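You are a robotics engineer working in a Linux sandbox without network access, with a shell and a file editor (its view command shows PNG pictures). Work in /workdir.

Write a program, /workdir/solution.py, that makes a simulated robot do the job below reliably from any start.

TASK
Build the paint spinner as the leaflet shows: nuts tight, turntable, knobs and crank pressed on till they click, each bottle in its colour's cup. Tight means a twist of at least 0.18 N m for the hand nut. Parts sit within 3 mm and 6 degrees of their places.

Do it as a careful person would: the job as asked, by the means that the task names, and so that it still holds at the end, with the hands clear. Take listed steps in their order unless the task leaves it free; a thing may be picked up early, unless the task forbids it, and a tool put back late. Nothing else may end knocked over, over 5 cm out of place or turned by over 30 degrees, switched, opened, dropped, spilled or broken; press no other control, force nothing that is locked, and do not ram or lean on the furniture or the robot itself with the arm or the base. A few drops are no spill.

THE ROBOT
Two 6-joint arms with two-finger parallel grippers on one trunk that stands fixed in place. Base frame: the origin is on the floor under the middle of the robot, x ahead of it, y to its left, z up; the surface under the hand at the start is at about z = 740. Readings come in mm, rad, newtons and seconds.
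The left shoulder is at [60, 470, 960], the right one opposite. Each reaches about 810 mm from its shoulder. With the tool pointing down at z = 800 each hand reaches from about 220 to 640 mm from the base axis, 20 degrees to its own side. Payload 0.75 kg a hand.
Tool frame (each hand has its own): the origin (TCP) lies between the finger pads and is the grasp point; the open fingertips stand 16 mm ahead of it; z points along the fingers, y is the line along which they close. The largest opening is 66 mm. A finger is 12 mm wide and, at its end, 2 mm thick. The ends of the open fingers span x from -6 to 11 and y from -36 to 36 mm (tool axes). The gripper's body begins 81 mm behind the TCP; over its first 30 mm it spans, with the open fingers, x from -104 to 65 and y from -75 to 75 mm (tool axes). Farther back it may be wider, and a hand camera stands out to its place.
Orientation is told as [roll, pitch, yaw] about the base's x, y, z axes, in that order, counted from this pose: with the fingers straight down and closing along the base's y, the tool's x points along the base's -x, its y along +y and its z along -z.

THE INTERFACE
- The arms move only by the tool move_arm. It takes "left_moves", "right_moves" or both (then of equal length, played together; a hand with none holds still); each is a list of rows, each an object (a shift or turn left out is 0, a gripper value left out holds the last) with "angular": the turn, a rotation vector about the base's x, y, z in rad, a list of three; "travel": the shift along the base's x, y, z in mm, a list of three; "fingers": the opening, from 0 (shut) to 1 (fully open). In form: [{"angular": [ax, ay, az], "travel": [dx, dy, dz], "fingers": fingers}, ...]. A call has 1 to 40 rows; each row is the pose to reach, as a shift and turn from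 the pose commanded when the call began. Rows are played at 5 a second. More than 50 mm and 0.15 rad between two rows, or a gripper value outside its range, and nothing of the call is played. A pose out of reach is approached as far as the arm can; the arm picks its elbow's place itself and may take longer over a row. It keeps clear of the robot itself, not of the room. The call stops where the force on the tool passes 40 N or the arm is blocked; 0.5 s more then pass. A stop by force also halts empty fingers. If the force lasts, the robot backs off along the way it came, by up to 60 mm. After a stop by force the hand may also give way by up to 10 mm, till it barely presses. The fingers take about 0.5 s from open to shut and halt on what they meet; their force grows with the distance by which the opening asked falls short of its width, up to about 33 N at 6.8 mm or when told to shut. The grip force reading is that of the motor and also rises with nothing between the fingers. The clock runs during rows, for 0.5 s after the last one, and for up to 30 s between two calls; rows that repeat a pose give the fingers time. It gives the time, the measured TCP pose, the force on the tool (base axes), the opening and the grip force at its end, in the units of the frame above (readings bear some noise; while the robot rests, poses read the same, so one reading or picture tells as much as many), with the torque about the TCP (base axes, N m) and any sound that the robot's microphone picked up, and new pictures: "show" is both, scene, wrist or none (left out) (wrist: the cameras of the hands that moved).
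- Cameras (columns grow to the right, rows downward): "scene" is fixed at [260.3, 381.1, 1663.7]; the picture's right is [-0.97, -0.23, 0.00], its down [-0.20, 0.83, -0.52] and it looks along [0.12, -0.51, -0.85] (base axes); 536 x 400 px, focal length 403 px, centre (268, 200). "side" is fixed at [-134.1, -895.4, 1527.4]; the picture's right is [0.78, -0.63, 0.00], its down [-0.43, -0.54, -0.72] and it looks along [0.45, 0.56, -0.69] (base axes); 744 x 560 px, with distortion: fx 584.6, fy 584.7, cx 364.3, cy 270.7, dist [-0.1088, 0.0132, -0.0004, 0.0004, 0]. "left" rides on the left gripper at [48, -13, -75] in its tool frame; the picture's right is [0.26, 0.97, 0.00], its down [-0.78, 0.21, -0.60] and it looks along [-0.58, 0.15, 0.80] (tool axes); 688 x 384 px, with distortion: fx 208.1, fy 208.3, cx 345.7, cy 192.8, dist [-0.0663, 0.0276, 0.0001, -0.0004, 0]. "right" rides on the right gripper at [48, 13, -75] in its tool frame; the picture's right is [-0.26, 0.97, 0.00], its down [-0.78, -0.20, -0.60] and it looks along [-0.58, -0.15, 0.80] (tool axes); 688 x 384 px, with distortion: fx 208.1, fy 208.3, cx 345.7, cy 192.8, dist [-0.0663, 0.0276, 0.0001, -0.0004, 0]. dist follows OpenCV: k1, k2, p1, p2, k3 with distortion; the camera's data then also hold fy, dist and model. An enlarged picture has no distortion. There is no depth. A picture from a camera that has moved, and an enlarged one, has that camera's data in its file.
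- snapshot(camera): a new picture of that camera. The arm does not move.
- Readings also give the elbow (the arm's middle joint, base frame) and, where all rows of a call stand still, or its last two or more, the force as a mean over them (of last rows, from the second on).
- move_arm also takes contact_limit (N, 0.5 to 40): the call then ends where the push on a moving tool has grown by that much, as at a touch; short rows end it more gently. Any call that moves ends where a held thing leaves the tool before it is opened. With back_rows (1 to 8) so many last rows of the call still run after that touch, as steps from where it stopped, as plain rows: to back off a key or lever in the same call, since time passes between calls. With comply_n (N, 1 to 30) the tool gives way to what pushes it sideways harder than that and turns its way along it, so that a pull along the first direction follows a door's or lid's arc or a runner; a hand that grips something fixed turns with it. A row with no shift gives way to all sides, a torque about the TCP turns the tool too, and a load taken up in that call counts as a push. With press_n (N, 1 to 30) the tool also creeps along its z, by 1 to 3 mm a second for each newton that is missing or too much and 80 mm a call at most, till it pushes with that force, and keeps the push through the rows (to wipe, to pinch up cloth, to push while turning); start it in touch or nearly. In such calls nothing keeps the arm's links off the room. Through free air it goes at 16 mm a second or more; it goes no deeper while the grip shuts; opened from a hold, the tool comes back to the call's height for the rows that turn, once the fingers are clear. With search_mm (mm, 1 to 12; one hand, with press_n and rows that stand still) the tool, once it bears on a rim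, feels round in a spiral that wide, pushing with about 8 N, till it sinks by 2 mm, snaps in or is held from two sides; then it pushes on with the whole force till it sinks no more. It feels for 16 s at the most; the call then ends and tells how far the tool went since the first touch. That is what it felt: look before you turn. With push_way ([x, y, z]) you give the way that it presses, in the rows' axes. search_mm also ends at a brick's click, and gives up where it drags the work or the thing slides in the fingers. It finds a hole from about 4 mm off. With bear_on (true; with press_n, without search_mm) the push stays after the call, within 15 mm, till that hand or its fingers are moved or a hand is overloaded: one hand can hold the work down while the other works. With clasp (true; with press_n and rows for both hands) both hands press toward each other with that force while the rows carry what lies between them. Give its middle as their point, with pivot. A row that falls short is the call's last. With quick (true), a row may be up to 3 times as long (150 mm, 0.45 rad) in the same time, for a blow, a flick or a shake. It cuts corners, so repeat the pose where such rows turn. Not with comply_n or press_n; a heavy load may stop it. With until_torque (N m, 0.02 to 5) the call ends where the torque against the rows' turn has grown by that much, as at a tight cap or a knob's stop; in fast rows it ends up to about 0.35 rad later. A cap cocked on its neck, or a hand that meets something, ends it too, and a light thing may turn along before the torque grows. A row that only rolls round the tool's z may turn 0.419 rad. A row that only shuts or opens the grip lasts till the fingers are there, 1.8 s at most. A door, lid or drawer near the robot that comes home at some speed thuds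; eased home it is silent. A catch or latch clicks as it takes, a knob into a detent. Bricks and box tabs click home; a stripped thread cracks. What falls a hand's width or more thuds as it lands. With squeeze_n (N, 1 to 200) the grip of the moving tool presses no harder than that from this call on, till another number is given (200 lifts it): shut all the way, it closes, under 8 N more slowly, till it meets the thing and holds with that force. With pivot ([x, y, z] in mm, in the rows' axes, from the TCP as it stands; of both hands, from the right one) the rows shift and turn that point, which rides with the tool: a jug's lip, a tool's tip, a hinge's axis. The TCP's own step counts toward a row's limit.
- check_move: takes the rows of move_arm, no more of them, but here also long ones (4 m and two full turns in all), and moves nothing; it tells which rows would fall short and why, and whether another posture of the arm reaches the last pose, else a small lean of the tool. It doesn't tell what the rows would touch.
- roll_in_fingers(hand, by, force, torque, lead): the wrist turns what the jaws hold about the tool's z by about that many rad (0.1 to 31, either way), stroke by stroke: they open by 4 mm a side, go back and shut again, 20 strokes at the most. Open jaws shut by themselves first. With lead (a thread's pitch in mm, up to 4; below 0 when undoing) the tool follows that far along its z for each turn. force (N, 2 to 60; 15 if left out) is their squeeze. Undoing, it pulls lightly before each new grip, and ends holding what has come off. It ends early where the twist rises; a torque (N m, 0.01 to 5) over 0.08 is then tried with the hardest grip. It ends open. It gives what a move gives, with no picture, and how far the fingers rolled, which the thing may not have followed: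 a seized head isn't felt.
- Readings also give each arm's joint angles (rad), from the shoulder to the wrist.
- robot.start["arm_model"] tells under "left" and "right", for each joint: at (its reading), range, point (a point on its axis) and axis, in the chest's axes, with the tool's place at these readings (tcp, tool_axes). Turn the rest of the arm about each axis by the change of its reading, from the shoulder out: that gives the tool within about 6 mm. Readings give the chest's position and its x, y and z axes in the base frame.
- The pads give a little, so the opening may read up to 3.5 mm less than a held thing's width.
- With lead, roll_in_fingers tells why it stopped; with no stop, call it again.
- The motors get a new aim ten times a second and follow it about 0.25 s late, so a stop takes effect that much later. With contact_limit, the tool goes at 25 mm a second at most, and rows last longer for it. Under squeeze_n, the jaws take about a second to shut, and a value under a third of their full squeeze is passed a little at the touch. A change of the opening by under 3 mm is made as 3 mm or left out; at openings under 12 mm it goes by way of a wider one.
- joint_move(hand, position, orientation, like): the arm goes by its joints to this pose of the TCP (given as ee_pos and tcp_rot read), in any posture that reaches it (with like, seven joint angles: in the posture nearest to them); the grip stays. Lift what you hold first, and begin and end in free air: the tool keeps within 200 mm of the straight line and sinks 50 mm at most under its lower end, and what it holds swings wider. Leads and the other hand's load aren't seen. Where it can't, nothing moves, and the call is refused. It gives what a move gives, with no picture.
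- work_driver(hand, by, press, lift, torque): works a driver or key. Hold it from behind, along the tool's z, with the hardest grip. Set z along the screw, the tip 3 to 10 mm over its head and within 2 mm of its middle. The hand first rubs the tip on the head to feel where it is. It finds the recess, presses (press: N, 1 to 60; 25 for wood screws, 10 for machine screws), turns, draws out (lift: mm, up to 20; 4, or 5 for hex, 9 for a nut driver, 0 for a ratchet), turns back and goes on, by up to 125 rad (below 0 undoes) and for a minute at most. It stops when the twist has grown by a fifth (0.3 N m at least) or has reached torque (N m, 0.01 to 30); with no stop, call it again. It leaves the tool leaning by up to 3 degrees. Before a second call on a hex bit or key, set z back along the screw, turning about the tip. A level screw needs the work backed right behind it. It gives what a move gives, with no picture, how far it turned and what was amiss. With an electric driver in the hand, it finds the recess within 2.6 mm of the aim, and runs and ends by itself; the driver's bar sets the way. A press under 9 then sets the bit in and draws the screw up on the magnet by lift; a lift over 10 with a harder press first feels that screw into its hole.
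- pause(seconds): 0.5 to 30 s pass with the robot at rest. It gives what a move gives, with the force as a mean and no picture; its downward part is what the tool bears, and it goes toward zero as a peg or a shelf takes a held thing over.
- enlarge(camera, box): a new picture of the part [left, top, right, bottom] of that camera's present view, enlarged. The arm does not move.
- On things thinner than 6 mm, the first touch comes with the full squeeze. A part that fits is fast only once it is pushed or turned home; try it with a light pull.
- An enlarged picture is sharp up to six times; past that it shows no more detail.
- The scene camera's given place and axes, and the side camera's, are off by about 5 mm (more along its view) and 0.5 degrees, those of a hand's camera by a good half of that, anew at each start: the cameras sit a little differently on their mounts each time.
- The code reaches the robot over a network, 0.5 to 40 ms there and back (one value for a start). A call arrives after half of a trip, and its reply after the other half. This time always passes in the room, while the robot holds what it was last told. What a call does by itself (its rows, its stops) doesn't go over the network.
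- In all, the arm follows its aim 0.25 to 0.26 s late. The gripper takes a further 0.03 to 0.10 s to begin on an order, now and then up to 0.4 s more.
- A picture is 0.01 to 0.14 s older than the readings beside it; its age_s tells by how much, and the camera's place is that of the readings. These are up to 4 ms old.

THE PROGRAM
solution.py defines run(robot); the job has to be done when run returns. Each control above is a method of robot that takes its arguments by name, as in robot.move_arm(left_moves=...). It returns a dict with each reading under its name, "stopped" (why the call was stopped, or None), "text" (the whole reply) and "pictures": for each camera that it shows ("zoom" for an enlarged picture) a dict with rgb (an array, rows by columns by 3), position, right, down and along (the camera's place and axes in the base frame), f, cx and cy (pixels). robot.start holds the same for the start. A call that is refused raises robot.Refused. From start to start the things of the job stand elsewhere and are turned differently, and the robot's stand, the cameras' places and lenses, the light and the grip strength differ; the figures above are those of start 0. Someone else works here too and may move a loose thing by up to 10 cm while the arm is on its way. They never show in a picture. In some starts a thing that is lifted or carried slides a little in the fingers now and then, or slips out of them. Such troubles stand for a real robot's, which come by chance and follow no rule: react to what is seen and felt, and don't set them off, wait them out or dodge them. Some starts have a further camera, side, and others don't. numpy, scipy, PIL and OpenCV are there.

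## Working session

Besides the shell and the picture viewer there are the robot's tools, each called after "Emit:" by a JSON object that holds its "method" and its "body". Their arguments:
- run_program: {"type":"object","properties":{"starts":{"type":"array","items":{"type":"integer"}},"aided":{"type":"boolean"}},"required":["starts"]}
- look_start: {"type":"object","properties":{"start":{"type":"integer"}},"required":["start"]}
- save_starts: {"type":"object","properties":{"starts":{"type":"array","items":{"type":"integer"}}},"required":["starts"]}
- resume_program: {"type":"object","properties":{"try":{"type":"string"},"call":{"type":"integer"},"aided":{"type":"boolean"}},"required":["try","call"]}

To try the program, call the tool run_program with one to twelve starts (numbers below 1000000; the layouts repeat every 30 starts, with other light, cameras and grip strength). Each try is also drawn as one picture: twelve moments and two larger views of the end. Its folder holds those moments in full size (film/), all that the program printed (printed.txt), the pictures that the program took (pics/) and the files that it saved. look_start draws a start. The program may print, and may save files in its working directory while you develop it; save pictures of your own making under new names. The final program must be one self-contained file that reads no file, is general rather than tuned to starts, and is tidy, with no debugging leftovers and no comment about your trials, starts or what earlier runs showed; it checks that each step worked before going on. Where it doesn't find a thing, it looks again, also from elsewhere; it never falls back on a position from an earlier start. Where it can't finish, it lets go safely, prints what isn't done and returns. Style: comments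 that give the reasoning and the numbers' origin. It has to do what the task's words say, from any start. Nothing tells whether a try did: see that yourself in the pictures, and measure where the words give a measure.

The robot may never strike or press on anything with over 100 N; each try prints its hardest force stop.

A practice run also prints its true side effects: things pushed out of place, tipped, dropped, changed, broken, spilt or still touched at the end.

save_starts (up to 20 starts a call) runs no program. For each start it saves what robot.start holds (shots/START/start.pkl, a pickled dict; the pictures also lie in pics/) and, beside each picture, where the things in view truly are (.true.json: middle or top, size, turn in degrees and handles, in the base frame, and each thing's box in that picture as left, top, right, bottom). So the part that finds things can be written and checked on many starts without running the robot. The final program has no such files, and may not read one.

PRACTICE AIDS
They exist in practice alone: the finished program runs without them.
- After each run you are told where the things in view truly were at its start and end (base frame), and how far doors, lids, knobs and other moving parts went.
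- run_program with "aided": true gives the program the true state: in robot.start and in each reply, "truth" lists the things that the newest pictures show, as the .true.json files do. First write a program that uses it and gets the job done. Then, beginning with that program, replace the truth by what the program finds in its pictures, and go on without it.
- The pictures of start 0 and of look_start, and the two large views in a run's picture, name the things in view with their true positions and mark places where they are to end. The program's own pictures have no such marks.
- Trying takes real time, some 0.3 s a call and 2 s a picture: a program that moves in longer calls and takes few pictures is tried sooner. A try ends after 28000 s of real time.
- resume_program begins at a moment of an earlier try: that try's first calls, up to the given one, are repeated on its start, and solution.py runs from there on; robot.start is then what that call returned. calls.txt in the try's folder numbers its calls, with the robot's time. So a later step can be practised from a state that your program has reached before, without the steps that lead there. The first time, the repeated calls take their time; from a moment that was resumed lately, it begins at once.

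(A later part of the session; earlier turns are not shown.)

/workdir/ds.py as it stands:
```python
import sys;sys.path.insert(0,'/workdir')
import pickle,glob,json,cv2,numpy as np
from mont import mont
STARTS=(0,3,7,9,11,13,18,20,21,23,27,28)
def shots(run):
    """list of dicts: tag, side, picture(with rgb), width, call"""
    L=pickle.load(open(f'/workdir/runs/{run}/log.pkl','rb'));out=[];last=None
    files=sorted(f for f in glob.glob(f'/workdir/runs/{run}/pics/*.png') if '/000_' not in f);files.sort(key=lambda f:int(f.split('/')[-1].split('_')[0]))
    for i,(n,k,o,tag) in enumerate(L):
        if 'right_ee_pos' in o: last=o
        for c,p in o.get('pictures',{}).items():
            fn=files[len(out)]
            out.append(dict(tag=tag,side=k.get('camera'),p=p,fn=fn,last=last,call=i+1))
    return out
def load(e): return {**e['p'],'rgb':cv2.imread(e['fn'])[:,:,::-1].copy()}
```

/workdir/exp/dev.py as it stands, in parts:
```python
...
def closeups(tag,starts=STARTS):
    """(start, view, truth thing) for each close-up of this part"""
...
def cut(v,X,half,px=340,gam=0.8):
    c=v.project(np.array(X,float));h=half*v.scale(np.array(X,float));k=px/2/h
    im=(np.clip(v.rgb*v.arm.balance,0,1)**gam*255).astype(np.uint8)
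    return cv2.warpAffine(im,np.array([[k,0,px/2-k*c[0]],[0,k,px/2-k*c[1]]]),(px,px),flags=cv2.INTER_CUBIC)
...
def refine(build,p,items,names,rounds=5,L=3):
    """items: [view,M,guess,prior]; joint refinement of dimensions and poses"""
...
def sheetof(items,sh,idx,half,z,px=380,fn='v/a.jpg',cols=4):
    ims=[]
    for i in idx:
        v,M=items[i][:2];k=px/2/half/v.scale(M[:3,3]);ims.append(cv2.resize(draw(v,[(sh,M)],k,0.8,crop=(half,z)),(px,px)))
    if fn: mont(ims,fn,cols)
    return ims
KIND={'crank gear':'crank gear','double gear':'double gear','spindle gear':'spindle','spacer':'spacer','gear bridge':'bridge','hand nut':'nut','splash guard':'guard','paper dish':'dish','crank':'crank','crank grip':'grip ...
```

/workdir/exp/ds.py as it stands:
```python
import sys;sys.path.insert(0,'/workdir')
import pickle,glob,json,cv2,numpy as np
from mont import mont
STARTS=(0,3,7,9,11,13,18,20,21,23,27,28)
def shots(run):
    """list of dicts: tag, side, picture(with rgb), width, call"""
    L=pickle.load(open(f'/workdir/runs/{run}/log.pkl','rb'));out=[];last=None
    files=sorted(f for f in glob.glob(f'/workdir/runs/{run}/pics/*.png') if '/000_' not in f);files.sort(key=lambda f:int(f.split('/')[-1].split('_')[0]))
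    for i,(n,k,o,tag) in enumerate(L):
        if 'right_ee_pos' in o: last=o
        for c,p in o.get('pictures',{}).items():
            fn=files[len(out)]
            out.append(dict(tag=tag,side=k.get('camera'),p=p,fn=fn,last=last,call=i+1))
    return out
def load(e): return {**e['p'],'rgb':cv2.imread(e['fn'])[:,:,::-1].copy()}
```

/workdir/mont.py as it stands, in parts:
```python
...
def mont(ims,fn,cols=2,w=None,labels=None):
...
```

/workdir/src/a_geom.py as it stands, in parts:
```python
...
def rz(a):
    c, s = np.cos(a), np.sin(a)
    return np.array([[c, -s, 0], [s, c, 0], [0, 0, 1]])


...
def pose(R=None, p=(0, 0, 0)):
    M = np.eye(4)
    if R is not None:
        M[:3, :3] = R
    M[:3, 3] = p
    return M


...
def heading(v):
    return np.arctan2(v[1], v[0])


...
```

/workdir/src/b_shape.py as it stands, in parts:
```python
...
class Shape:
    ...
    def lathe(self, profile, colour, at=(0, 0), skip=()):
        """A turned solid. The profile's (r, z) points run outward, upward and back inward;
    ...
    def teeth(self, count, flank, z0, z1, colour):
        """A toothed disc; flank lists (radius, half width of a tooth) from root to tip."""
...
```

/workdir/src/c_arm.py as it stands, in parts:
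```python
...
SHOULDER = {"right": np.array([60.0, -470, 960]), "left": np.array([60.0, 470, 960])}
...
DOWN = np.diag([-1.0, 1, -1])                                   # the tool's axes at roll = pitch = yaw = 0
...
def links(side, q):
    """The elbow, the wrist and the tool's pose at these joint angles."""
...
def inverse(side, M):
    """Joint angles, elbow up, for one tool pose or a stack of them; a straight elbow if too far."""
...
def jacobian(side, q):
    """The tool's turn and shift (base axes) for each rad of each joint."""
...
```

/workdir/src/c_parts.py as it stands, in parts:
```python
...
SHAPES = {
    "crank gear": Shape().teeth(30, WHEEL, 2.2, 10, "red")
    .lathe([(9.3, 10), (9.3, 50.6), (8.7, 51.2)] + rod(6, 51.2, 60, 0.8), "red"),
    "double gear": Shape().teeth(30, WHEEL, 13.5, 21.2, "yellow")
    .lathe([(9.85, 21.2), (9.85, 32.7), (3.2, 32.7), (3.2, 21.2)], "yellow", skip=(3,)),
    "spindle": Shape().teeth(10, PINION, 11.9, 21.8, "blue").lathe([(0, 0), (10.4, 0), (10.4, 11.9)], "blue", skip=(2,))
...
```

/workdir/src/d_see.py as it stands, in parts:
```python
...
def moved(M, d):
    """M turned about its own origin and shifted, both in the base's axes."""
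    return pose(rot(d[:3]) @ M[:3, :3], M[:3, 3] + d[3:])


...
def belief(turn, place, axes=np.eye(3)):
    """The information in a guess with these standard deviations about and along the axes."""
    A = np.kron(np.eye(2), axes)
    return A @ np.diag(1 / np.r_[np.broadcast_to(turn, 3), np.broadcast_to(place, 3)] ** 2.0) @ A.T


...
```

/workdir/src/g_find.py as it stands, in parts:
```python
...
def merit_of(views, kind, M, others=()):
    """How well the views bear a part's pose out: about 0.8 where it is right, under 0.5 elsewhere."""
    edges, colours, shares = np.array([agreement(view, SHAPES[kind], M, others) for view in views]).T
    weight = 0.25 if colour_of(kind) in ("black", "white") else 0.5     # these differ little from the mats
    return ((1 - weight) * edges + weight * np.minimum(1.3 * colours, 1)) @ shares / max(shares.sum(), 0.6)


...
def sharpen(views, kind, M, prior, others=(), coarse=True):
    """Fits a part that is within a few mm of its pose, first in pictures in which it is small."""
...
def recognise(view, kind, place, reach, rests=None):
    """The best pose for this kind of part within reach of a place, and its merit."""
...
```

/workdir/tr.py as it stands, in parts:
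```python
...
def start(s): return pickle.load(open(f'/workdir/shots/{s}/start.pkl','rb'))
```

```bash
cd /workdir && cat exp/dev.py exp/rec.py exp/e6.py exp/e5.py; ls exp runs v | head -120
```

```text
import sys,time;sys.path.insert(0,'/workdir')
from ds import *
from tr import truth,start
for _f in open('/workdir/src/ORDER').read().split(): exec(compile(open('/workdir/'+_f).read(),'/workdir/'+_f,'exec'))
np.set_printoptions(precision=2,suppress=True,linewidth=200)
TOLD={'right':from_twist(np.array([-0.4483,-0.5822,1.7594,47.30,13.20,-72.98])),'left':from_twist(np.array([-0.5436,-0.4182,1.2642,48.07,-13.10,-75.38]))}
class FA:
    def __init__(s,side): s.side=side;s.offset=np.zeros(6);s.told_mount=TOLD[side];s.mount=TOLD[side].copy();s.width=66;s.mount_doubt=5;s.balance=np.ones(3,np.float32)/255
def mkview(e,arms):
    a=arms[e['side']];a.width=e['last'][e['side']+'_grip_width'];a.q=inverse(a.side,camera_pose(e['p'])@inv(a.told_mount));return View(load(e),a)
def draw(v,items,k=1,gam=0.7,others=(),mask=False,crop=None):
    im=cv2.resize((np.clip(v.rgb/255.,0,1)**gam*255).astype(np.uint8),None,fx=k,fy=k,interpolation=cv2.INTER_CUBIC)
    if mask:
        cs,_=cv2.findContours(cv2.resize(v.hidden,None,fx=k,fy=k),cv2.RETR_LIST,cv2.CHAIN_APPROX_SIMPLE);cv2.drawContours(im,cs,-1,(255,0,255),1)
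    for sh,M in items:
        E=Edges(v,sh,M,others,spacing=5/k)
        for u,o in zip(E.uv,E.outline): cv2.circle(im,tuple(np.round(((u+0.5)*k-0.5)*16).astype(int)),10,(0,255,0) if o else (0,255,255),-1,cv2.LINE_AA,4)
    if crop is not None:
        c=(v.project(items[0][1][:3,3]+items[0][1][:3,2]*crop[1])*k);h=crop[0]*v.scale(items[0][1][:3,3])*k
        im=cv2.getRectSubPix(im,(int(2*h),int(2*h)),tuple(map(float,c)))
    return im
def calibrated(s):
    c=pickle.load(open('/workdir/exp/cal9.pkl','rb'))[s];arms={h:FA(h) for h in TOLD}
    for h in arms: arms[h].offset,arms[h].mount=c[h];arms[h].mount_doubt=1.5;arms[h].balance=c['balance'][h]
    return arms,c['base']
WOOD=np.array([160,135,98],np.float32)
def wood_of(S,h):
    W=[]
    for e in S:
        if e['side']==h and e['tag']=='cal':
            im=load(e)['rgb'][::4,::4];H,Sa,V=cv2.split(cv2.cvtColor(im.astype(np.float32)/255,cv2.COLOR_RGB2HSV));m=(H>22)&(H<60)&(Sa>0.25)&(Sa<0.65)&(V>0.3)
            W.append(np.median(im[m],0))
    return np.median(W,0)
def balanced(arms,S):
    for h,a in arms.items(): a.balance=(WOOD/wood_of(S,h)/255).astype(np.float32)
_C={}
def closeups(tag,starts=STARTS):
    """(start, view, truth thing) for each close-up of this part"""
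    out=[]
    for s in starts:
        if s not in _C: _C[s]=(calibrated(s),shots(f'009_start{s}'),truth(s))
        (arms,base),S,T=_C[s]
        for e in S:
            if e['tag']==tag:
                v=mkview(e,arms);c=[t for t in T if t['name']==tag]
                t=min(c,key=lambda t:np.linalg.norm(v.project(np.array(t['centre'],float))-v.size/2)) if c else None
                out.append((s,v,t))
    return out
def cut(v,X,half,px=340,gam=0.8):
    c=v.project(np.array(X,float));h=half*v.scale(np.array(X,float));k=px/2/h
    im=(np.clip(v.rgb*v.arm.balance,0,1)**gam*255).astype(np.uint8)
    return cv2.warpAffine(im,np.array([[k,0,px/2-k*c[0]],[0,k,px/2-k*c[1]]]),(px,px),flags=cv2.INTER_CUBIC)
from scipy.spatial import cKDTree
REST=belief((0.004,0.004,1),(30,30,0.5))
def refine(build,p,items,names,rounds=5,L=3):
    """items: [view,M,guess,prior]; joint refinement of dimensions and poses"""
    for rd in range(rounds):
        sh=build(p);H=np.eye(len(names))/2.**2;g=np.zeros(len(names));alt=[build({**p,k:p[k]+0.01}) for k in names];back=[]
        for it in items:
            v,M,G,prior=it[:4];oth=it[4] if len(it)>4 else ()
            G=G.copy()
            M,_=fit([v],sh,M,prior,(L,),oth,guess=G);it[1]=M;E=Edges(v,sh,M,oth,spacing=4)
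            if len(E.X)<8: back.append(None);continue
            r,w=E.by_gradient(v,L);w=w/(1+(r/(0.4*L))**2)**2/0.7**2/max(w.sum()/100,1);eye=apply(inv(M),v.eye);X=apply(inv(M),E.X);D=[]
            for a in alt:
                XB=a.edges(eye,4/v.scale(M[:3,3]))[0];dd,j=cKDTree(XB).query(X);Y=np.where(dd[:,None]<0.05,XB[j],X)
                D.append(((v.project(apply(M,Y))-E.uv)*E.normal).sum(1)/0.01)
            D=np.array(D).T;J=E.slopes(v,M[:3,3]);A=J.T@(J*w[:,None])+prior;B=J.T@(D*w[:,None]);c=J.T@(w*r)-prior@difference(M,G)
            H+=D.T@(D*w[:,None])-B.T@np.linalg.solve(A,B);g+=D.T@(w*r)-B.T@np.linalg.solve(A,c);back.append((A,B,c))
        d=np.linalg.solve(H,g)
        for it,b in zip(items,back):
            if b: it[1]=moved(it[1],np.linalg.solve(b[0],b[2]-b[1]@d))
        p={**p,**{k:p[k]+x for k,x in zip(names,d)}}
    sd=np.sqrt(np.diag(np.linalg.inv(H)))
    print(','.join('%s=%.2f'%(k,p[k])+('?' if s>0.2 else '') for k,s in zip(names,sd)),' agree',np.mean([agreement(it[0],sh,it[1]) for it in items],0))
    return p
def phase(v,sh,M,count,steps=8):
    c=[M@pose(rz(k*2*np.pi/count/steps)) for k in range(steps)];return max(c,key=lambda N:sum(agreement(v,sh,N)[:2]))
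def sheetof(items,sh,idx,half,z,px=380,fn='v/a.jpg',cols=4):
    ims=[]
    for i in idx:
        v,M=items[i][:2];k=px/2/half/v.scale(M[:3,3]);ims.append(cv2.resize(draw(v,[(sh,M)],k,0.8,crop=(half,z)),(px,px)))
    if fn: mont(ims,fn,cols)
    return ims
KIND={'crank gear':'crank gear','double gear':'double gear','spindle gear':'spindle','spacer':'spacer','gear bridge':'bridge','hand nut':'nut','splash guard':'guard','paper dish':'dish','crank':'crank','crank grip':'grip'}
import pickle
class Rec:
    def __init__(s,r): s.r=r;s.start=r.start;s.Refused=r.Refused;s.log=[];s.tag=None;s.extra=None
    def __getattr__(s,n):
        def f(**k):
            o=getattr(s.r,n)(**k);e={a:b for a,b in o.items() if a not in('pictures','text')}
            e['pictures']={c:{a:b for a,b in p.items() if a!='rgb'} for c,p in o.get('pictures',{}).items()}
            s.log.append((n,k,e,s.tag));return o
        return f
    def save(s): pickle.dump(s.log,open('log.pkl','wb'))
def run(robot):
    robot=Rec(robot);R,L=arms=[Arm(robot,s) for s in('right','left')];views=[];robot.tag='cal'
    base=calibrate_arms(arms,views)
    pickle.dump({**{a.side:(a.offset,a.mount,a.told_mount,a.balance) for a in arms},'base':base},open('cal.pkl','wb'))
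    b=[t for t in robot.start['truth'] if t['name']=='spinner base'];print(base[:2,3],np.degrees(heading(base[:3,0])),b and (b[0]['centre'],b[0]['yaw']),len(views),R.reply['t'])
    P=np.array([330,20,1000.]);out=[]
    L.swing_to(L.joints_for(pose(hand_axes(-1.0),P)))
    for wrist,ops,yaws in(((330,-480,1130),(66,0),np.arange(8)*0.7-2.5),((380,-450,1000),(25,),np.arange(8)*0.7-2.2)):
        q=looking_from(R,np.array(wrist,float),P+(0,0,80),0);print(q);R.swing_to(q)
        for y in yaws:
            L.swing_to(L.joints_for(pose(hand_axes(-1.0+y),P)))
            for o in ops:
                L.fingers(o);L.fingers(o);robot.tag='hand';v=R.look(P+(0,0,90),280);out.append((L.tool,L.width,v.pose,v.f,v.centre,v.rgb.astype(np.uint8)))
    pickle.dump(out,open('hand.pkl','wb'));robot.save()
MOUNT={'right':from_twist(np.array([-0.4491,-0.5833,1.7598,47.295,13.22,-72.91])),'left':from_twist(np.array([-0.5447,-0.419,1.2632,48.04,-13.11,-75.31]))}
def ok(side,M):
    q=inverse(side,M);return (q>JOINT_LOW).all() and (q<JOINT_HIGH).all() and gap(forward(side,q),M)[0]<1
def run(robot):
    robot=Rec(robot);th=list(robot.start['truth']);As={s:Arm(robot,s) for s in('right','left')}
    CLEAR=unit([-0.24,0,1])
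    def goto(A,M):
        q=inverse(A.side,M) if M.shape==(4,4) else M
        n=int(max(gap(A.tool,forward(A.side,q))[0]/42,abs(q-A.q).max()/0.12))+1
        A.follow([A.q+(q-A.q)*s for s in list(np.arange(1,n+1)/n)+[1,1]],66,learn=False)
    def zoom(A,X,size,tag):
        p=apply(inv(A.tool@MOUNT[A.side]),X);uv=p[:2]/p[2]*208+(345.7,192.8);w=min(max(size*208/p[2],688/6),688);h=w*384/688
        x=np.clip(uv[0]-w/2,0,688-w);y=np.clip(uv[1]-h/2,0,384-h);robot.tag=tag
        r=robot.enlarge(camera=A.side,box=[float(x),float(y),float(x+w),float(y+h)]);robot.tag=None;return r['pictures']['zoom']
    def snap(A,tag):
        robot.tag=tag;r=robot.snapshot(camera=A.side);robot.tag=None;return r['pictures'][A.side]
    def view(A,X,d,yaw,lean):
        R=hand_axes(yaw,lean);return pose(R,X-R@CLEAR*d-R@MOUNT[A.side][:3,3])
    park={'right':np.array([-0.6,-0.5,1.9,0,1.6,0]),'left':np.array([0.5,-0.5,1.9,0,1.6,0])}
    c=np.array([t for t in th if t['name']=='spinner base'][0]['centre']);c[2]=748
    goto(As['left'],park['left'])
    for side,A in As.items():
        S=SHOULDER[side];az=heading(c-S);sg=1 if side=='right' else -1
        for r,da,z,roll in((330,0,1120,0),(430,-0.25,1130,0.9),(250,-0.45,1200,1.9),(420,0,1290,2.5),(280,0.4,1230,0.6),(450,0.25,1150,-0.7),(230,0.1,1100,-1.6),(380,-0.1,1260,-2.4),(300,-0.6,1120,-0.6),(470,0,1200,0)):
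            w=S+[r*np.cos(az+da*sg),r*np.sin(az+da*sg),z-960];R=swing(-UPWARD,unit(c-w))@hand_axes(az+roll)
            for _ in range(4): R=swing(R@CLEAR,unit(c-w-R@(MOUNT[side][:3,3]+[0,0,HAND])))@R
            M=pose(R,w+R[:,2]*HAND)
            if not ok(side,M): print('skip',side,r,da);continue
            goto(A,M);zoom(A,c,480,'cal')
        for a in (-0.75,-0.3,0.15,0.6,1.05) if side=='right' else (-0.2,-0.55,-0.9,-1.25):
            for k,(r,lean) in enumerate(((250,-0.05),(420,0.05),(560,0.25))):
                M=pose(hand_axes(a,lean),S+[r*np.cos(a),r*np.sin(a),60])
                goto(A,M);robot.tag='survey';robot.enlarge(camera=side,box=[170,0,520,195]);robot.tag=None
                if k==2: snap(A,'wide')
                if k==1 and a in(0.15,-0.9):
                    for o in(66,44,22,0):
                        A.fingers(o);snap(A,'fingers');robot.tag='tips';robot.enlarge(camera=side,box=[230,90,470,224]);robot.tag=None
        items=[(t['name'],np.array(t['centre'],float),max(t['size'])) for t in th if t['name']!='spinner base']
        if side=='left':
            g=[t for t in th if t['name']=='splash guard'][0]['centre'];X=np.array([420,(g[1]+c[1]+250)/2,750.])
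            goto(A,view(A,X,400,-0.5,0));p=zoom(A,X,700,'find');hsv=cv2.cvtColor(p['rgb'],cv2.COLOR_RGB2HSV)
            for nm,m,sz in(('turntable',(hsv[...,0]>122)&(hsv[...,0]<148)&(hsv[...,1]>100),80),('knob',(hsv[...,0]>155)&(hsv[...,0]<177)&(hsv[...,1]>60)&(hsv[...,1]<170)&(hsv[...,2]>110),36)):
                n,lab,st,ce=cv2.connectedComponentsWithStats(m.astype(np.uint8))
                if n>1:
                    u=ce[1+np.argmax(st[1:,4])];d=np.array([p['right'],p['down'],p['along']]).T@[(u[0]-p['cx'])/p['f'],(u[1]-p['cy'])/p['f'],1]
                    items.append((nm,p['position']+d*(755-p['position'][2])/d[2],sz))
        items=[i for i in items if (np.linalg.norm(i[1]-SHOULDER['right'])<680 or i[1][1]<-200)==(side=='right')]
        for nm,X,sz in sorted(items,key=lambda i:heading(i[1]-S)):
            a=heading(X-S);n=0
            for d,yaw,lean in((200,0,-0.1),(215,0.8,0.3),(215,-0.8,0.3),(300,0,0.75),(260,1.2,0.6),(260,-1.2,0.6),(230,0,0.3),(230,0.4,0.45)):
                M=view(A,X,d+0.3*sz,a+yaw,lean)
                if ok(side,M) and M[2,3]>848 and M[0,3]<620 and np.hypot(*(M[:3,3]-S)[:2])>200 and n<3:
                    goto(A,M);zoom(A,X,sz*1.8+70,nm);n+=1
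        goto(A,park[side])
    robot.save()
exp:
cal.pkl
cal9.pkl
dev.py
ds.py
e1.py
e2.py
e3.py
e4.py
e5.py
e6.py
fake.py
g1.py
g2.py
g3.py
g4.py
g5.py
g5f.py
g6.py
g7.py
g8.py
geo.py
h1.py
h2.py
h3.py
h4.py
h5.py
h6.py
h7.py
k0.py
kin.pkl
p1.py
p2.py
p3.py
p4.py
p5.py
p6.py
p7.py
q1.py
q2.py
q3.py
r1.py
r2.py
rec.py

runs:
003_start0
004_start0
005_start0
005_start1
005_start17
005_start4
006_start1
006_start11
006_start28
007_start0
008_start0
008_start4
009_start0
009_start11
009_start13
009_start18
009_start20
009_start21
009_start23
009_start27
009_start28
009_start3
009_start7
009_start9
010_start1

v:
a.jpg
leaf.png
p1.jpg
p11.jpg
sc0.jpg
sc1.jpg
sc2.jpg
```

```bash
cd /workdir && cat exp/p7.py exp/ds.py tr.py mont.py 2>/dev/null | head -120; ls; ls shots | head -40
```

```text
from dev import *
FL=belief((.004,.004,1),(30,30,1.))
def nut(p):
    s=Shape().teeth(12,[(p['r0'],p['r0']*.257),(p['r1'],.3)],p['z0'],14.7,'black');s.lathe([(p['rs'],p['z0']),(p['rs'],14)],'black',skip=(0,1))
    return s.lathe([(5,14.8),(p['rb'],14.8),(p['rb'],12)],'black',skip=(0,2))
def crank(p): return Shape().lathe([(0,0),(p['r0'],p['zb']),(p['r'],p['h']-p['c']),(p['r']-p['c'],p['h']),(0,p['h'])],'orange').block((8,-p['w'],p['z0']),(p['l'],p['w'],p['z1']),'orange').lathe(rod(p['rp'],p['z1'],p['hp'],.5),'orange',(p['x'],0))
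ims=[]
for tag,b,p in(('hand nut',nut,dict(r0=11.9,r1=12.7,z0=2.5,rs=12.5,rb=3.15)),('crank',crank,dict(r0=10.5,zb=0.01,r=10.5,h=15.8,c=1.2,w=7.1,l=35.7,z0=.5,z1=8.5,rp=4,hp=21,x=29.6))):
    I=[];kind=KIND[tag];SHAPES[kind]=b(p)
    for s,v,t in closeups(tag):
        if t['tilt']>0: continue
        c=np.array(t['centre'],float);m,M=recognise(v,kind,c,14,[0]);G=pose(rz(heading(M[:3,0])),np.r_[M[:2,3],t['foot_top_z'][0]]);M=sharpen([v],kind,G,FL)[0]
        if merit_of([v],kind,M)>.6: I.append([v,M,G,FL])
    print(len(I));p=refine(b,p,I,list(p),6,4);p=refine(b,p,I,list(p),3,2)
    I.sort(key=lambda i:(i[0].eye-i[1][:3,3])[2]/np.linalg.norm(i[0].eye-i[1][:3,3]));ims+=sheetof(I,b(p),(0,2,4),b(p).size*.8,8,480,None)
mont(ims,'v/a.jpg',3)
import sys;sys.path.insert(0,'/workdir')
import pickle,glob,json,cv2,numpy as np
from mont import mont
STARTS=(0,3,7,9,11,13,18,20,21,23,27,28)
def shots(run):
    """list of dicts: tag, side, picture(with rgb), width, call"""
    L=pickle.load(open(f'/workdir/runs/{run}/log.pkl','rb'));out=[];last=None
    files=sorted(f for f in glob.glob(f'/workdir/runs/{run}/pics/*.png') if '/000_' not in f);files.sort(key=lambda f:int(f.split('/')[-1].split('_')[0]))
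    for i,(n,k,o,tag) in enumerate(L):
        if 'right_ee_pos' in o: last=o
        for c,p in o.get('pictures',{}).items():
            fn=files[len(out)]
            out.append(dict(tag=tag,side=k.get('camera'),p=p,fn=fn,last=last,call=i+1))
    return out
def load(e): return {**e['p'],'rgb':cv2.imread(e['fn'])[:,:,::-1].copy()}
import json,glob,pickle,numpy as np
def truth(s):
    T={}
    for f in glob.glob(f'/workdir/shots/{s}/pics/*.true.json'):
        for t in json.load(open(f))['things']:
            T[(t['name'],tuple(t['centre']))]=t
    return [T[k] for k in sorted(T)]
def start(s): return pickle.load(open(f'/workdir/shots/{s}/start.pkl','rb'))
import cv2,numpy as np
def mont(ims,fn,cols=2,w=None,labels=None):
    ims=[i.copy() for i in ims]
    if w: ims=[cv2.resize(i,(w,int(i.shape[0]*w/i.shape[1])),interpolation=cv2.INTER_AREA if w<i.shape[1] else cv2.INTER_CUBIC) for i in ims]
    H=max(i.shape[0] for i in ims);W=max(i.shape[1] for i in ims)
    rows=(len(ims)+cols-1)//cols;o=np.zeros((rows*H,cols*W,3),np.uint8)
    for k,i in enumerate(ims):
        i=np.ascontiguousarray(i)
        if labels: cv2.putText(i,str(labels[k]),(4,16),0,0.5,(0,255,255),1,cv2.LINE_AA)
        o[k//cols*H:k//cols*H+i.shape[0],k%cols*W:k%cols*W+i.shape[1]]=i
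    cv2.imwrite(fn,o[:,:,::-1],[cv2.IMWRITE_JPEG_QUALITY,92] if fn.endswith('jpg') else [])
__pycache__
build.sh
ds.py
exp
mont.py
pics
runs
shots
solution.py
src
start0
tr.py
v
0
1
10
11
12
13
14
15
16
17
18
19
2
20
21
22
23
24
25
26
27
28
29
3
4
5
6
7
8
9
```

View /workdir/start0/pics/000_side.png

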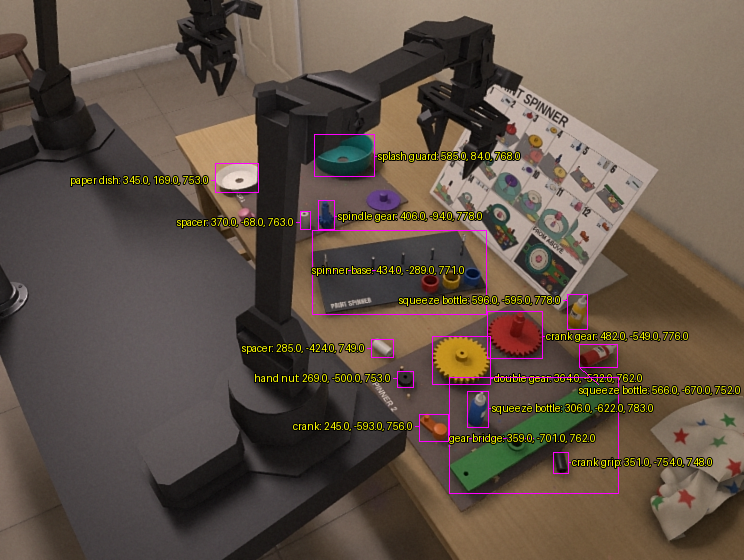

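View /workdir/v/leaf.png

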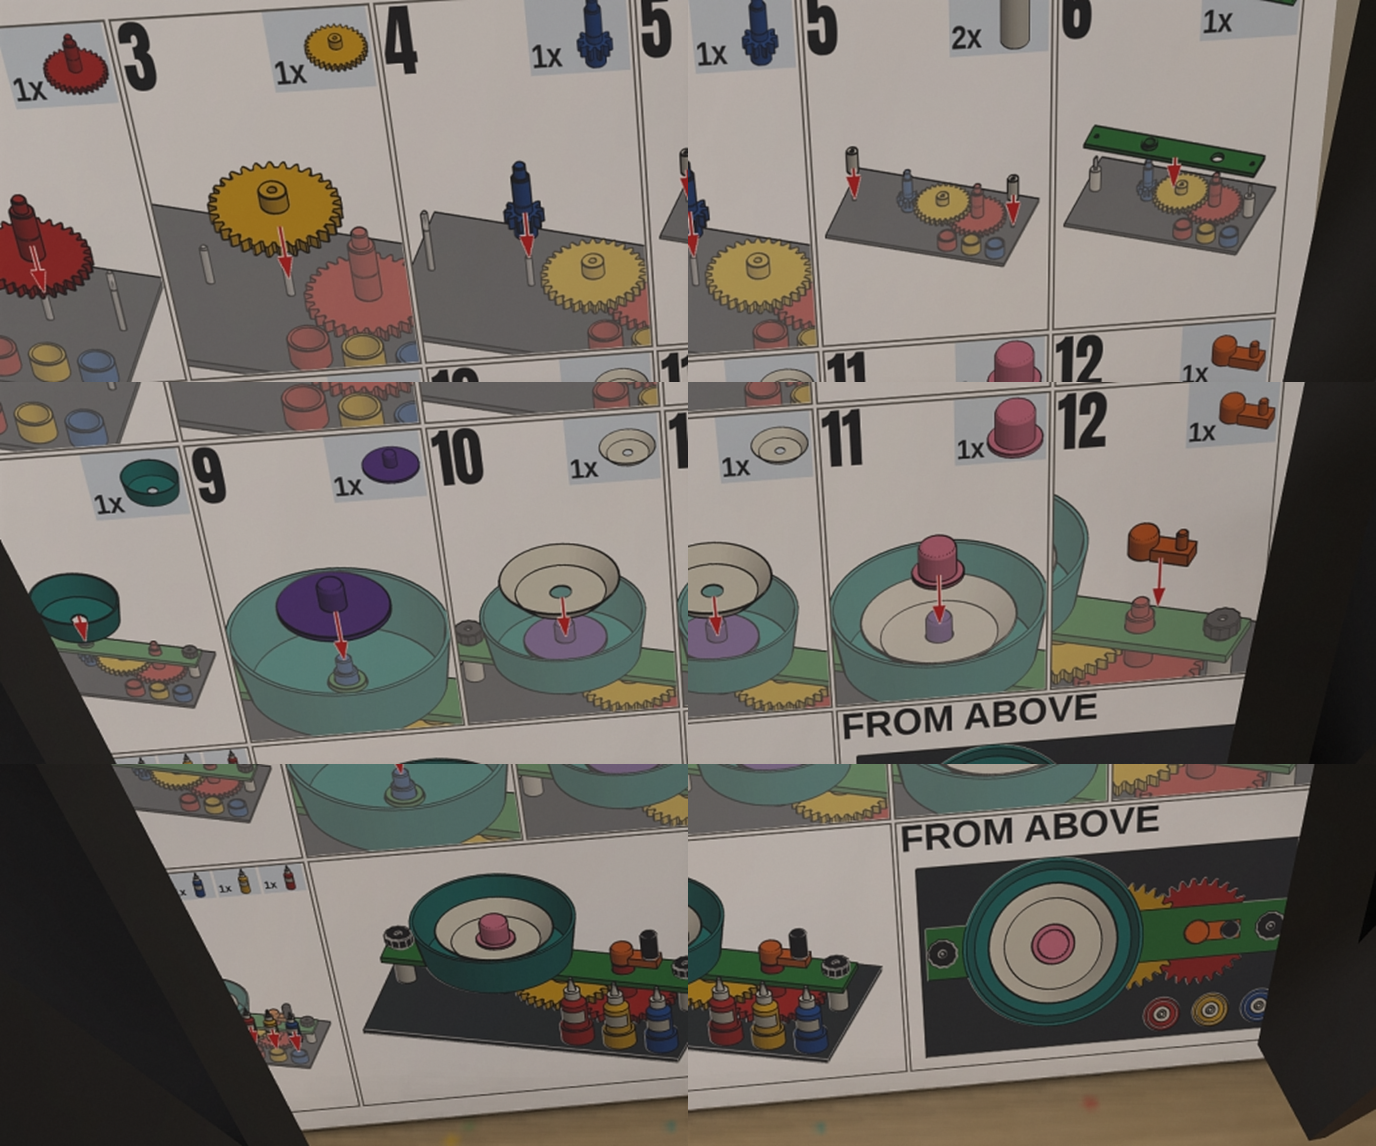

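```bash
cd /workdir && cat > exp/k1.py <<'E'
from dev import *
import glob
for run in ('010_start1','009_start0','007_start0'):
    try: L=pickle.load(open(f'runs/{run}/log.pkl','rb'))
    except Exception as e: print(run,e);continue
    if not isinstance(L[0],tuple) or len(L[0])!=4: print(run,'fmt',type(L[0]),len(L[0]));continue
    st=start(int(run.split('start')[1]));side='right'
    def T(r): return pose(Rotation.from_euler('xyz',r[side+'_tcp_rot']).as_matrix()@DOWN,r[side+'_ee_pos'])
    C=T(st);D=[]
    for n,k,o,tag in L:
        if n=='move_arm' and side+'_moves' in k:
            r=k[side+'_moves'][-1];C=moved(C,np.r_[r.get('angular',[0,0,0]),r.get('travel',[0,0,0])])
            if o['stopped']: C=T(o);continue
            q=inverse(side,T(o));c=inverse(side,C);J=jacobian(side,q)
            tau=J[:3].T@np.array(o[side+'_moment'])+J[3:].T@np.array(o[side+'_force'])/1000
            D.append(np.r_[(c-q)*1000,tau,q])
    D=np.array(D);print(run,len(D))
    for j in range(6):
        X=np.c_[D[:,j],np.ones(len(D))]
        if j in(1,2,4):
            ex=np.array([[(links(side,q)[0]-SHOULDER[side])@rz(q[0])[:,0],(links(side,q)[1]-links(side,q)[0])@rz(q[0])[:,0],links(side,q)[2][:3,2]@rz(q[0])[:,0]] for q in D[:,12:]]);X=np.c_[X,ex]
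        b=np.linalg.lstsq(X,D[:,6+j],rcond=None)[0];print(j,np.round(b,4),'res',np.round((D[:,6+j]-X@b).std(),3),'tau sd',D[:,6+j].std().round(3),'range',D[:,6+j].min().round(2),D[:,6+j].max().round(2))
    if run=='010_start1': print(D[:16,:12])
E
python3 exp/k1.py
```

```text
010_start1 14
0 [-0.01  0.07] res 0.275 tau sd 0.291 range -0.45 0.61
1 [ 0.01 -2.25  0.    0.01 -0.03] res 0.28 tau sd 0.364 range -0.55 0.76
2 [-0.02 -2.24  0.01  0.01 -0.06] res 0.797 tau sd 1.058 range -1.31 1.55
3 [0. 0.] res 0.174 tau sd 0.175 range -0.51 0.29
4 [ 0.01 -0.59  0.    0.    0.12] res 0.461 tau sd 0.597 range -0.76 1.0
5 [-0. -0.] res 0.017 tau sd 0.018 range -0.03 0.03
[[  7.17 -24.74  21.01 -19.3  -14.28   9.8    0.01  -0.12  -1.12   0.    -0.63  -0.01]
 [  7.35  15.25   1.95 -24.98 -10.99  25.31  -0.17  -0.55  -0.52  -0.07  -0.     0.01]
 [  3.24  18.69 -22.74  -1.69  11.58  11.34  -0.18   0.46   1.39   0.09   0.73  -0.03]
 [-13.55  -4.64   7.16  31.97 -17.84 -28.67   0.29   0.2   -0.87   0.04  -0.5   -0.03]
 [-15.01  -0.71   6.01  25.59 -11.7  -14.11   0.34   0.42   1.35   0.03   0.72   0.01]
 [  8.6   -9.16   1.67  -9.64 -11.51   4.67  -0.24  -0.08  -0.84   0.13  -0.56   0.  ]
 [ 10.75   5.31  -2.12 -14.82  -5.86  10.48  -0.19   0.76   1.52  -0.07   0.77  -0.01]
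 [  5.01 -37.05  22.42 -12.57 -33.6   -0.89   0.42  -0.27  -1.31   0.29  -0.76  -0.01]
 [  0.85 -29.75  33.1   10.99 -49.39 -12.18  -0.1   -0.1   -0.87   0.1   -0.43  -0.  ]
 [  2.04 -20.03  33.04   5.52 -46.45  -1.83  -0.24   0.5    1.55  -0.05   1.    -0.01]
 [ 14.55 -13.49  16.68 -22.58 -13.34  30.16   0.11   0.2   -1.05  -0.14  -0.67   0.01]
 [ 13.38 -11.78   3.85 -14.15  -6.51  17.55   0.1    0.29   0.26   0.01  -0.12  -0.02]
 [  5.23  -0.53  12.21  -1.19 -16.52 -15.16  -0.45  -0.21  -0.36   0.13  -0.     0.03]
 [  4.82   7.24  -9.    -4.16  -8.72 -17.39   0.61  -0.34   0.67  -0.51   0.39   0.02]]
009_start0 68
0 [-0.01  0.09] res 0.298 tau sd 0.302 range -0.76 0.96
1 [ 0.01 -0.33  0.    0.    0.36] res 0.231 tau sd 0.338 range -0.32 1.18
2 [-0.01 -5.13  0.    0.02 -2.69] res 0.918 tau sd 1.232 range -1.55 2.02
3 [-0.    0.01] res 0.119 tau sd 0.119 range -0.26 0.28
4 [-0.01 -4.09  0.    0.01 -1.69] res 0.64 tau sd 0.831 range -1.58 1.61
5 [ 0. -0.] res 0.02 tau sd 0.02 range -0.05 0.04
007_start0 fmt <class 'tuple'> 3
```

```bash
cd /workdir && cat > exp/p8.py <<'E'
from dev import *
FL=belief((.004,.004,1),(30,30,0.7))
def nut(p):
    s=Shape().teeth(12,[(p['r0'],p['r0']*.257),(p['r1'],.3)],p['z0'],p['z1'],'black');s.lathe([(p['rs'],p['z0']),(p['rs'],p['z1'])],'black',skip=(0,1))
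    s.lathe([(0,0),(p['rf'],0),(p['rf'],p['z0'])],'black',skip=(2,))
    return s.lathe([(5,p['z1']+.1),(p['rb'],p['z1']+.1),(p['rb'],12)],'black',skip=(0,2))
ims=[]
tag,b,p=('hand nut',nut,dict(r0=12.05,r1=12.86,z0=6,rs=12.56,rb=3.26,z1=14.7,rf=7))
I=[];kind=KIND[tag];SHAPES[kind]=b(p);raw=[]
for s,v,t in closeups(tag):
    c=np.array(t['centre'],float)
    if t['tilt']>0:
        raw.append(cut(v,c,22,300,0.55));print(s,t);continue
    m,M=recognise(v,kind,c,14,[0]);G=pose(rz(heading(M[:3,0])),np.r_[M[:2,3],t['foot_top_z'][0]]);M=sharpen([v],kind,G,FL)[0]
    if merit_of([v],kind,M)>.6: I.append([v,M,G,FL])
print(len(I),t);p=refine(b,p,I,list(p),6,4);p=refine(b,p,I,list(p),3,2)
I.sort(key=lambda i:(i[0].eye-i[1][:3,3])[2]/np.linalg.norm(i[0].eye-i[1][:3,3]));ims+=sheetof(I,b(p),(0,1,2,3,4),22,8,300,None)
ims+=[cut(I[i][0],I[i][1][:3,3]+[0,0,8],22,300,0.55) for i in range(5)]+raw[:5]
mont(ims,'v/a.jpg',5)
E
rm -f v/a.jpg; python3 exp/p8.py | cut -c1-260
```

```text
9 {'name': 'hand nut', 'centre': [313.0, 127.0, 750.0], 'size': [26.0, 26.0, 15.0], 'yaw': 151.0, 'tilt': 35, 'foot_top_z': [735.0, 765.0], 'box': [324, 67, 343, 89]}
9 {'name': 'hand nut', 'centre': [313.0, 127.0, 750.0], 'size': [26.0, 26.0, 15.0], 'yaw': 151.0, 'tilt': 35, 'foot_top_z': [735.0, 765.0], 'box': [324, 67, 343, 89]}
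9 {'name': 'hand nut', 'centre': [313.0, 127.0, 750.0], 'size': [26.0, 26.0, 15.0], 'yaw': 151.0, 'tilt': 35, 'foot_top_z': [735.0, 765.0], 'box': [324, 67, 343, 89]}
62 {'name': 'hand nut', 'centre': [340.0, 72.0, 753.0], 'size': [26.0, 26.0, 15.0], 'yaw': 95.0, 'tilt': 0, 'foot_top_z': [746.0, 761.0], 'box': [338, 71, 355, 91]}
r0=11.95,r1=12.75,z0=7.64?,rs=12.46,rb=3.25,z1=16.44?,rf=4.69?  agree [0.88 0.47 1.  ]
r0=11.94,r1=12.74,z0=7.90?,rs=12.47,rb=3.25,z1=16.66?,rf=4.42?  agree [0.9  0.48 1.  ]
```

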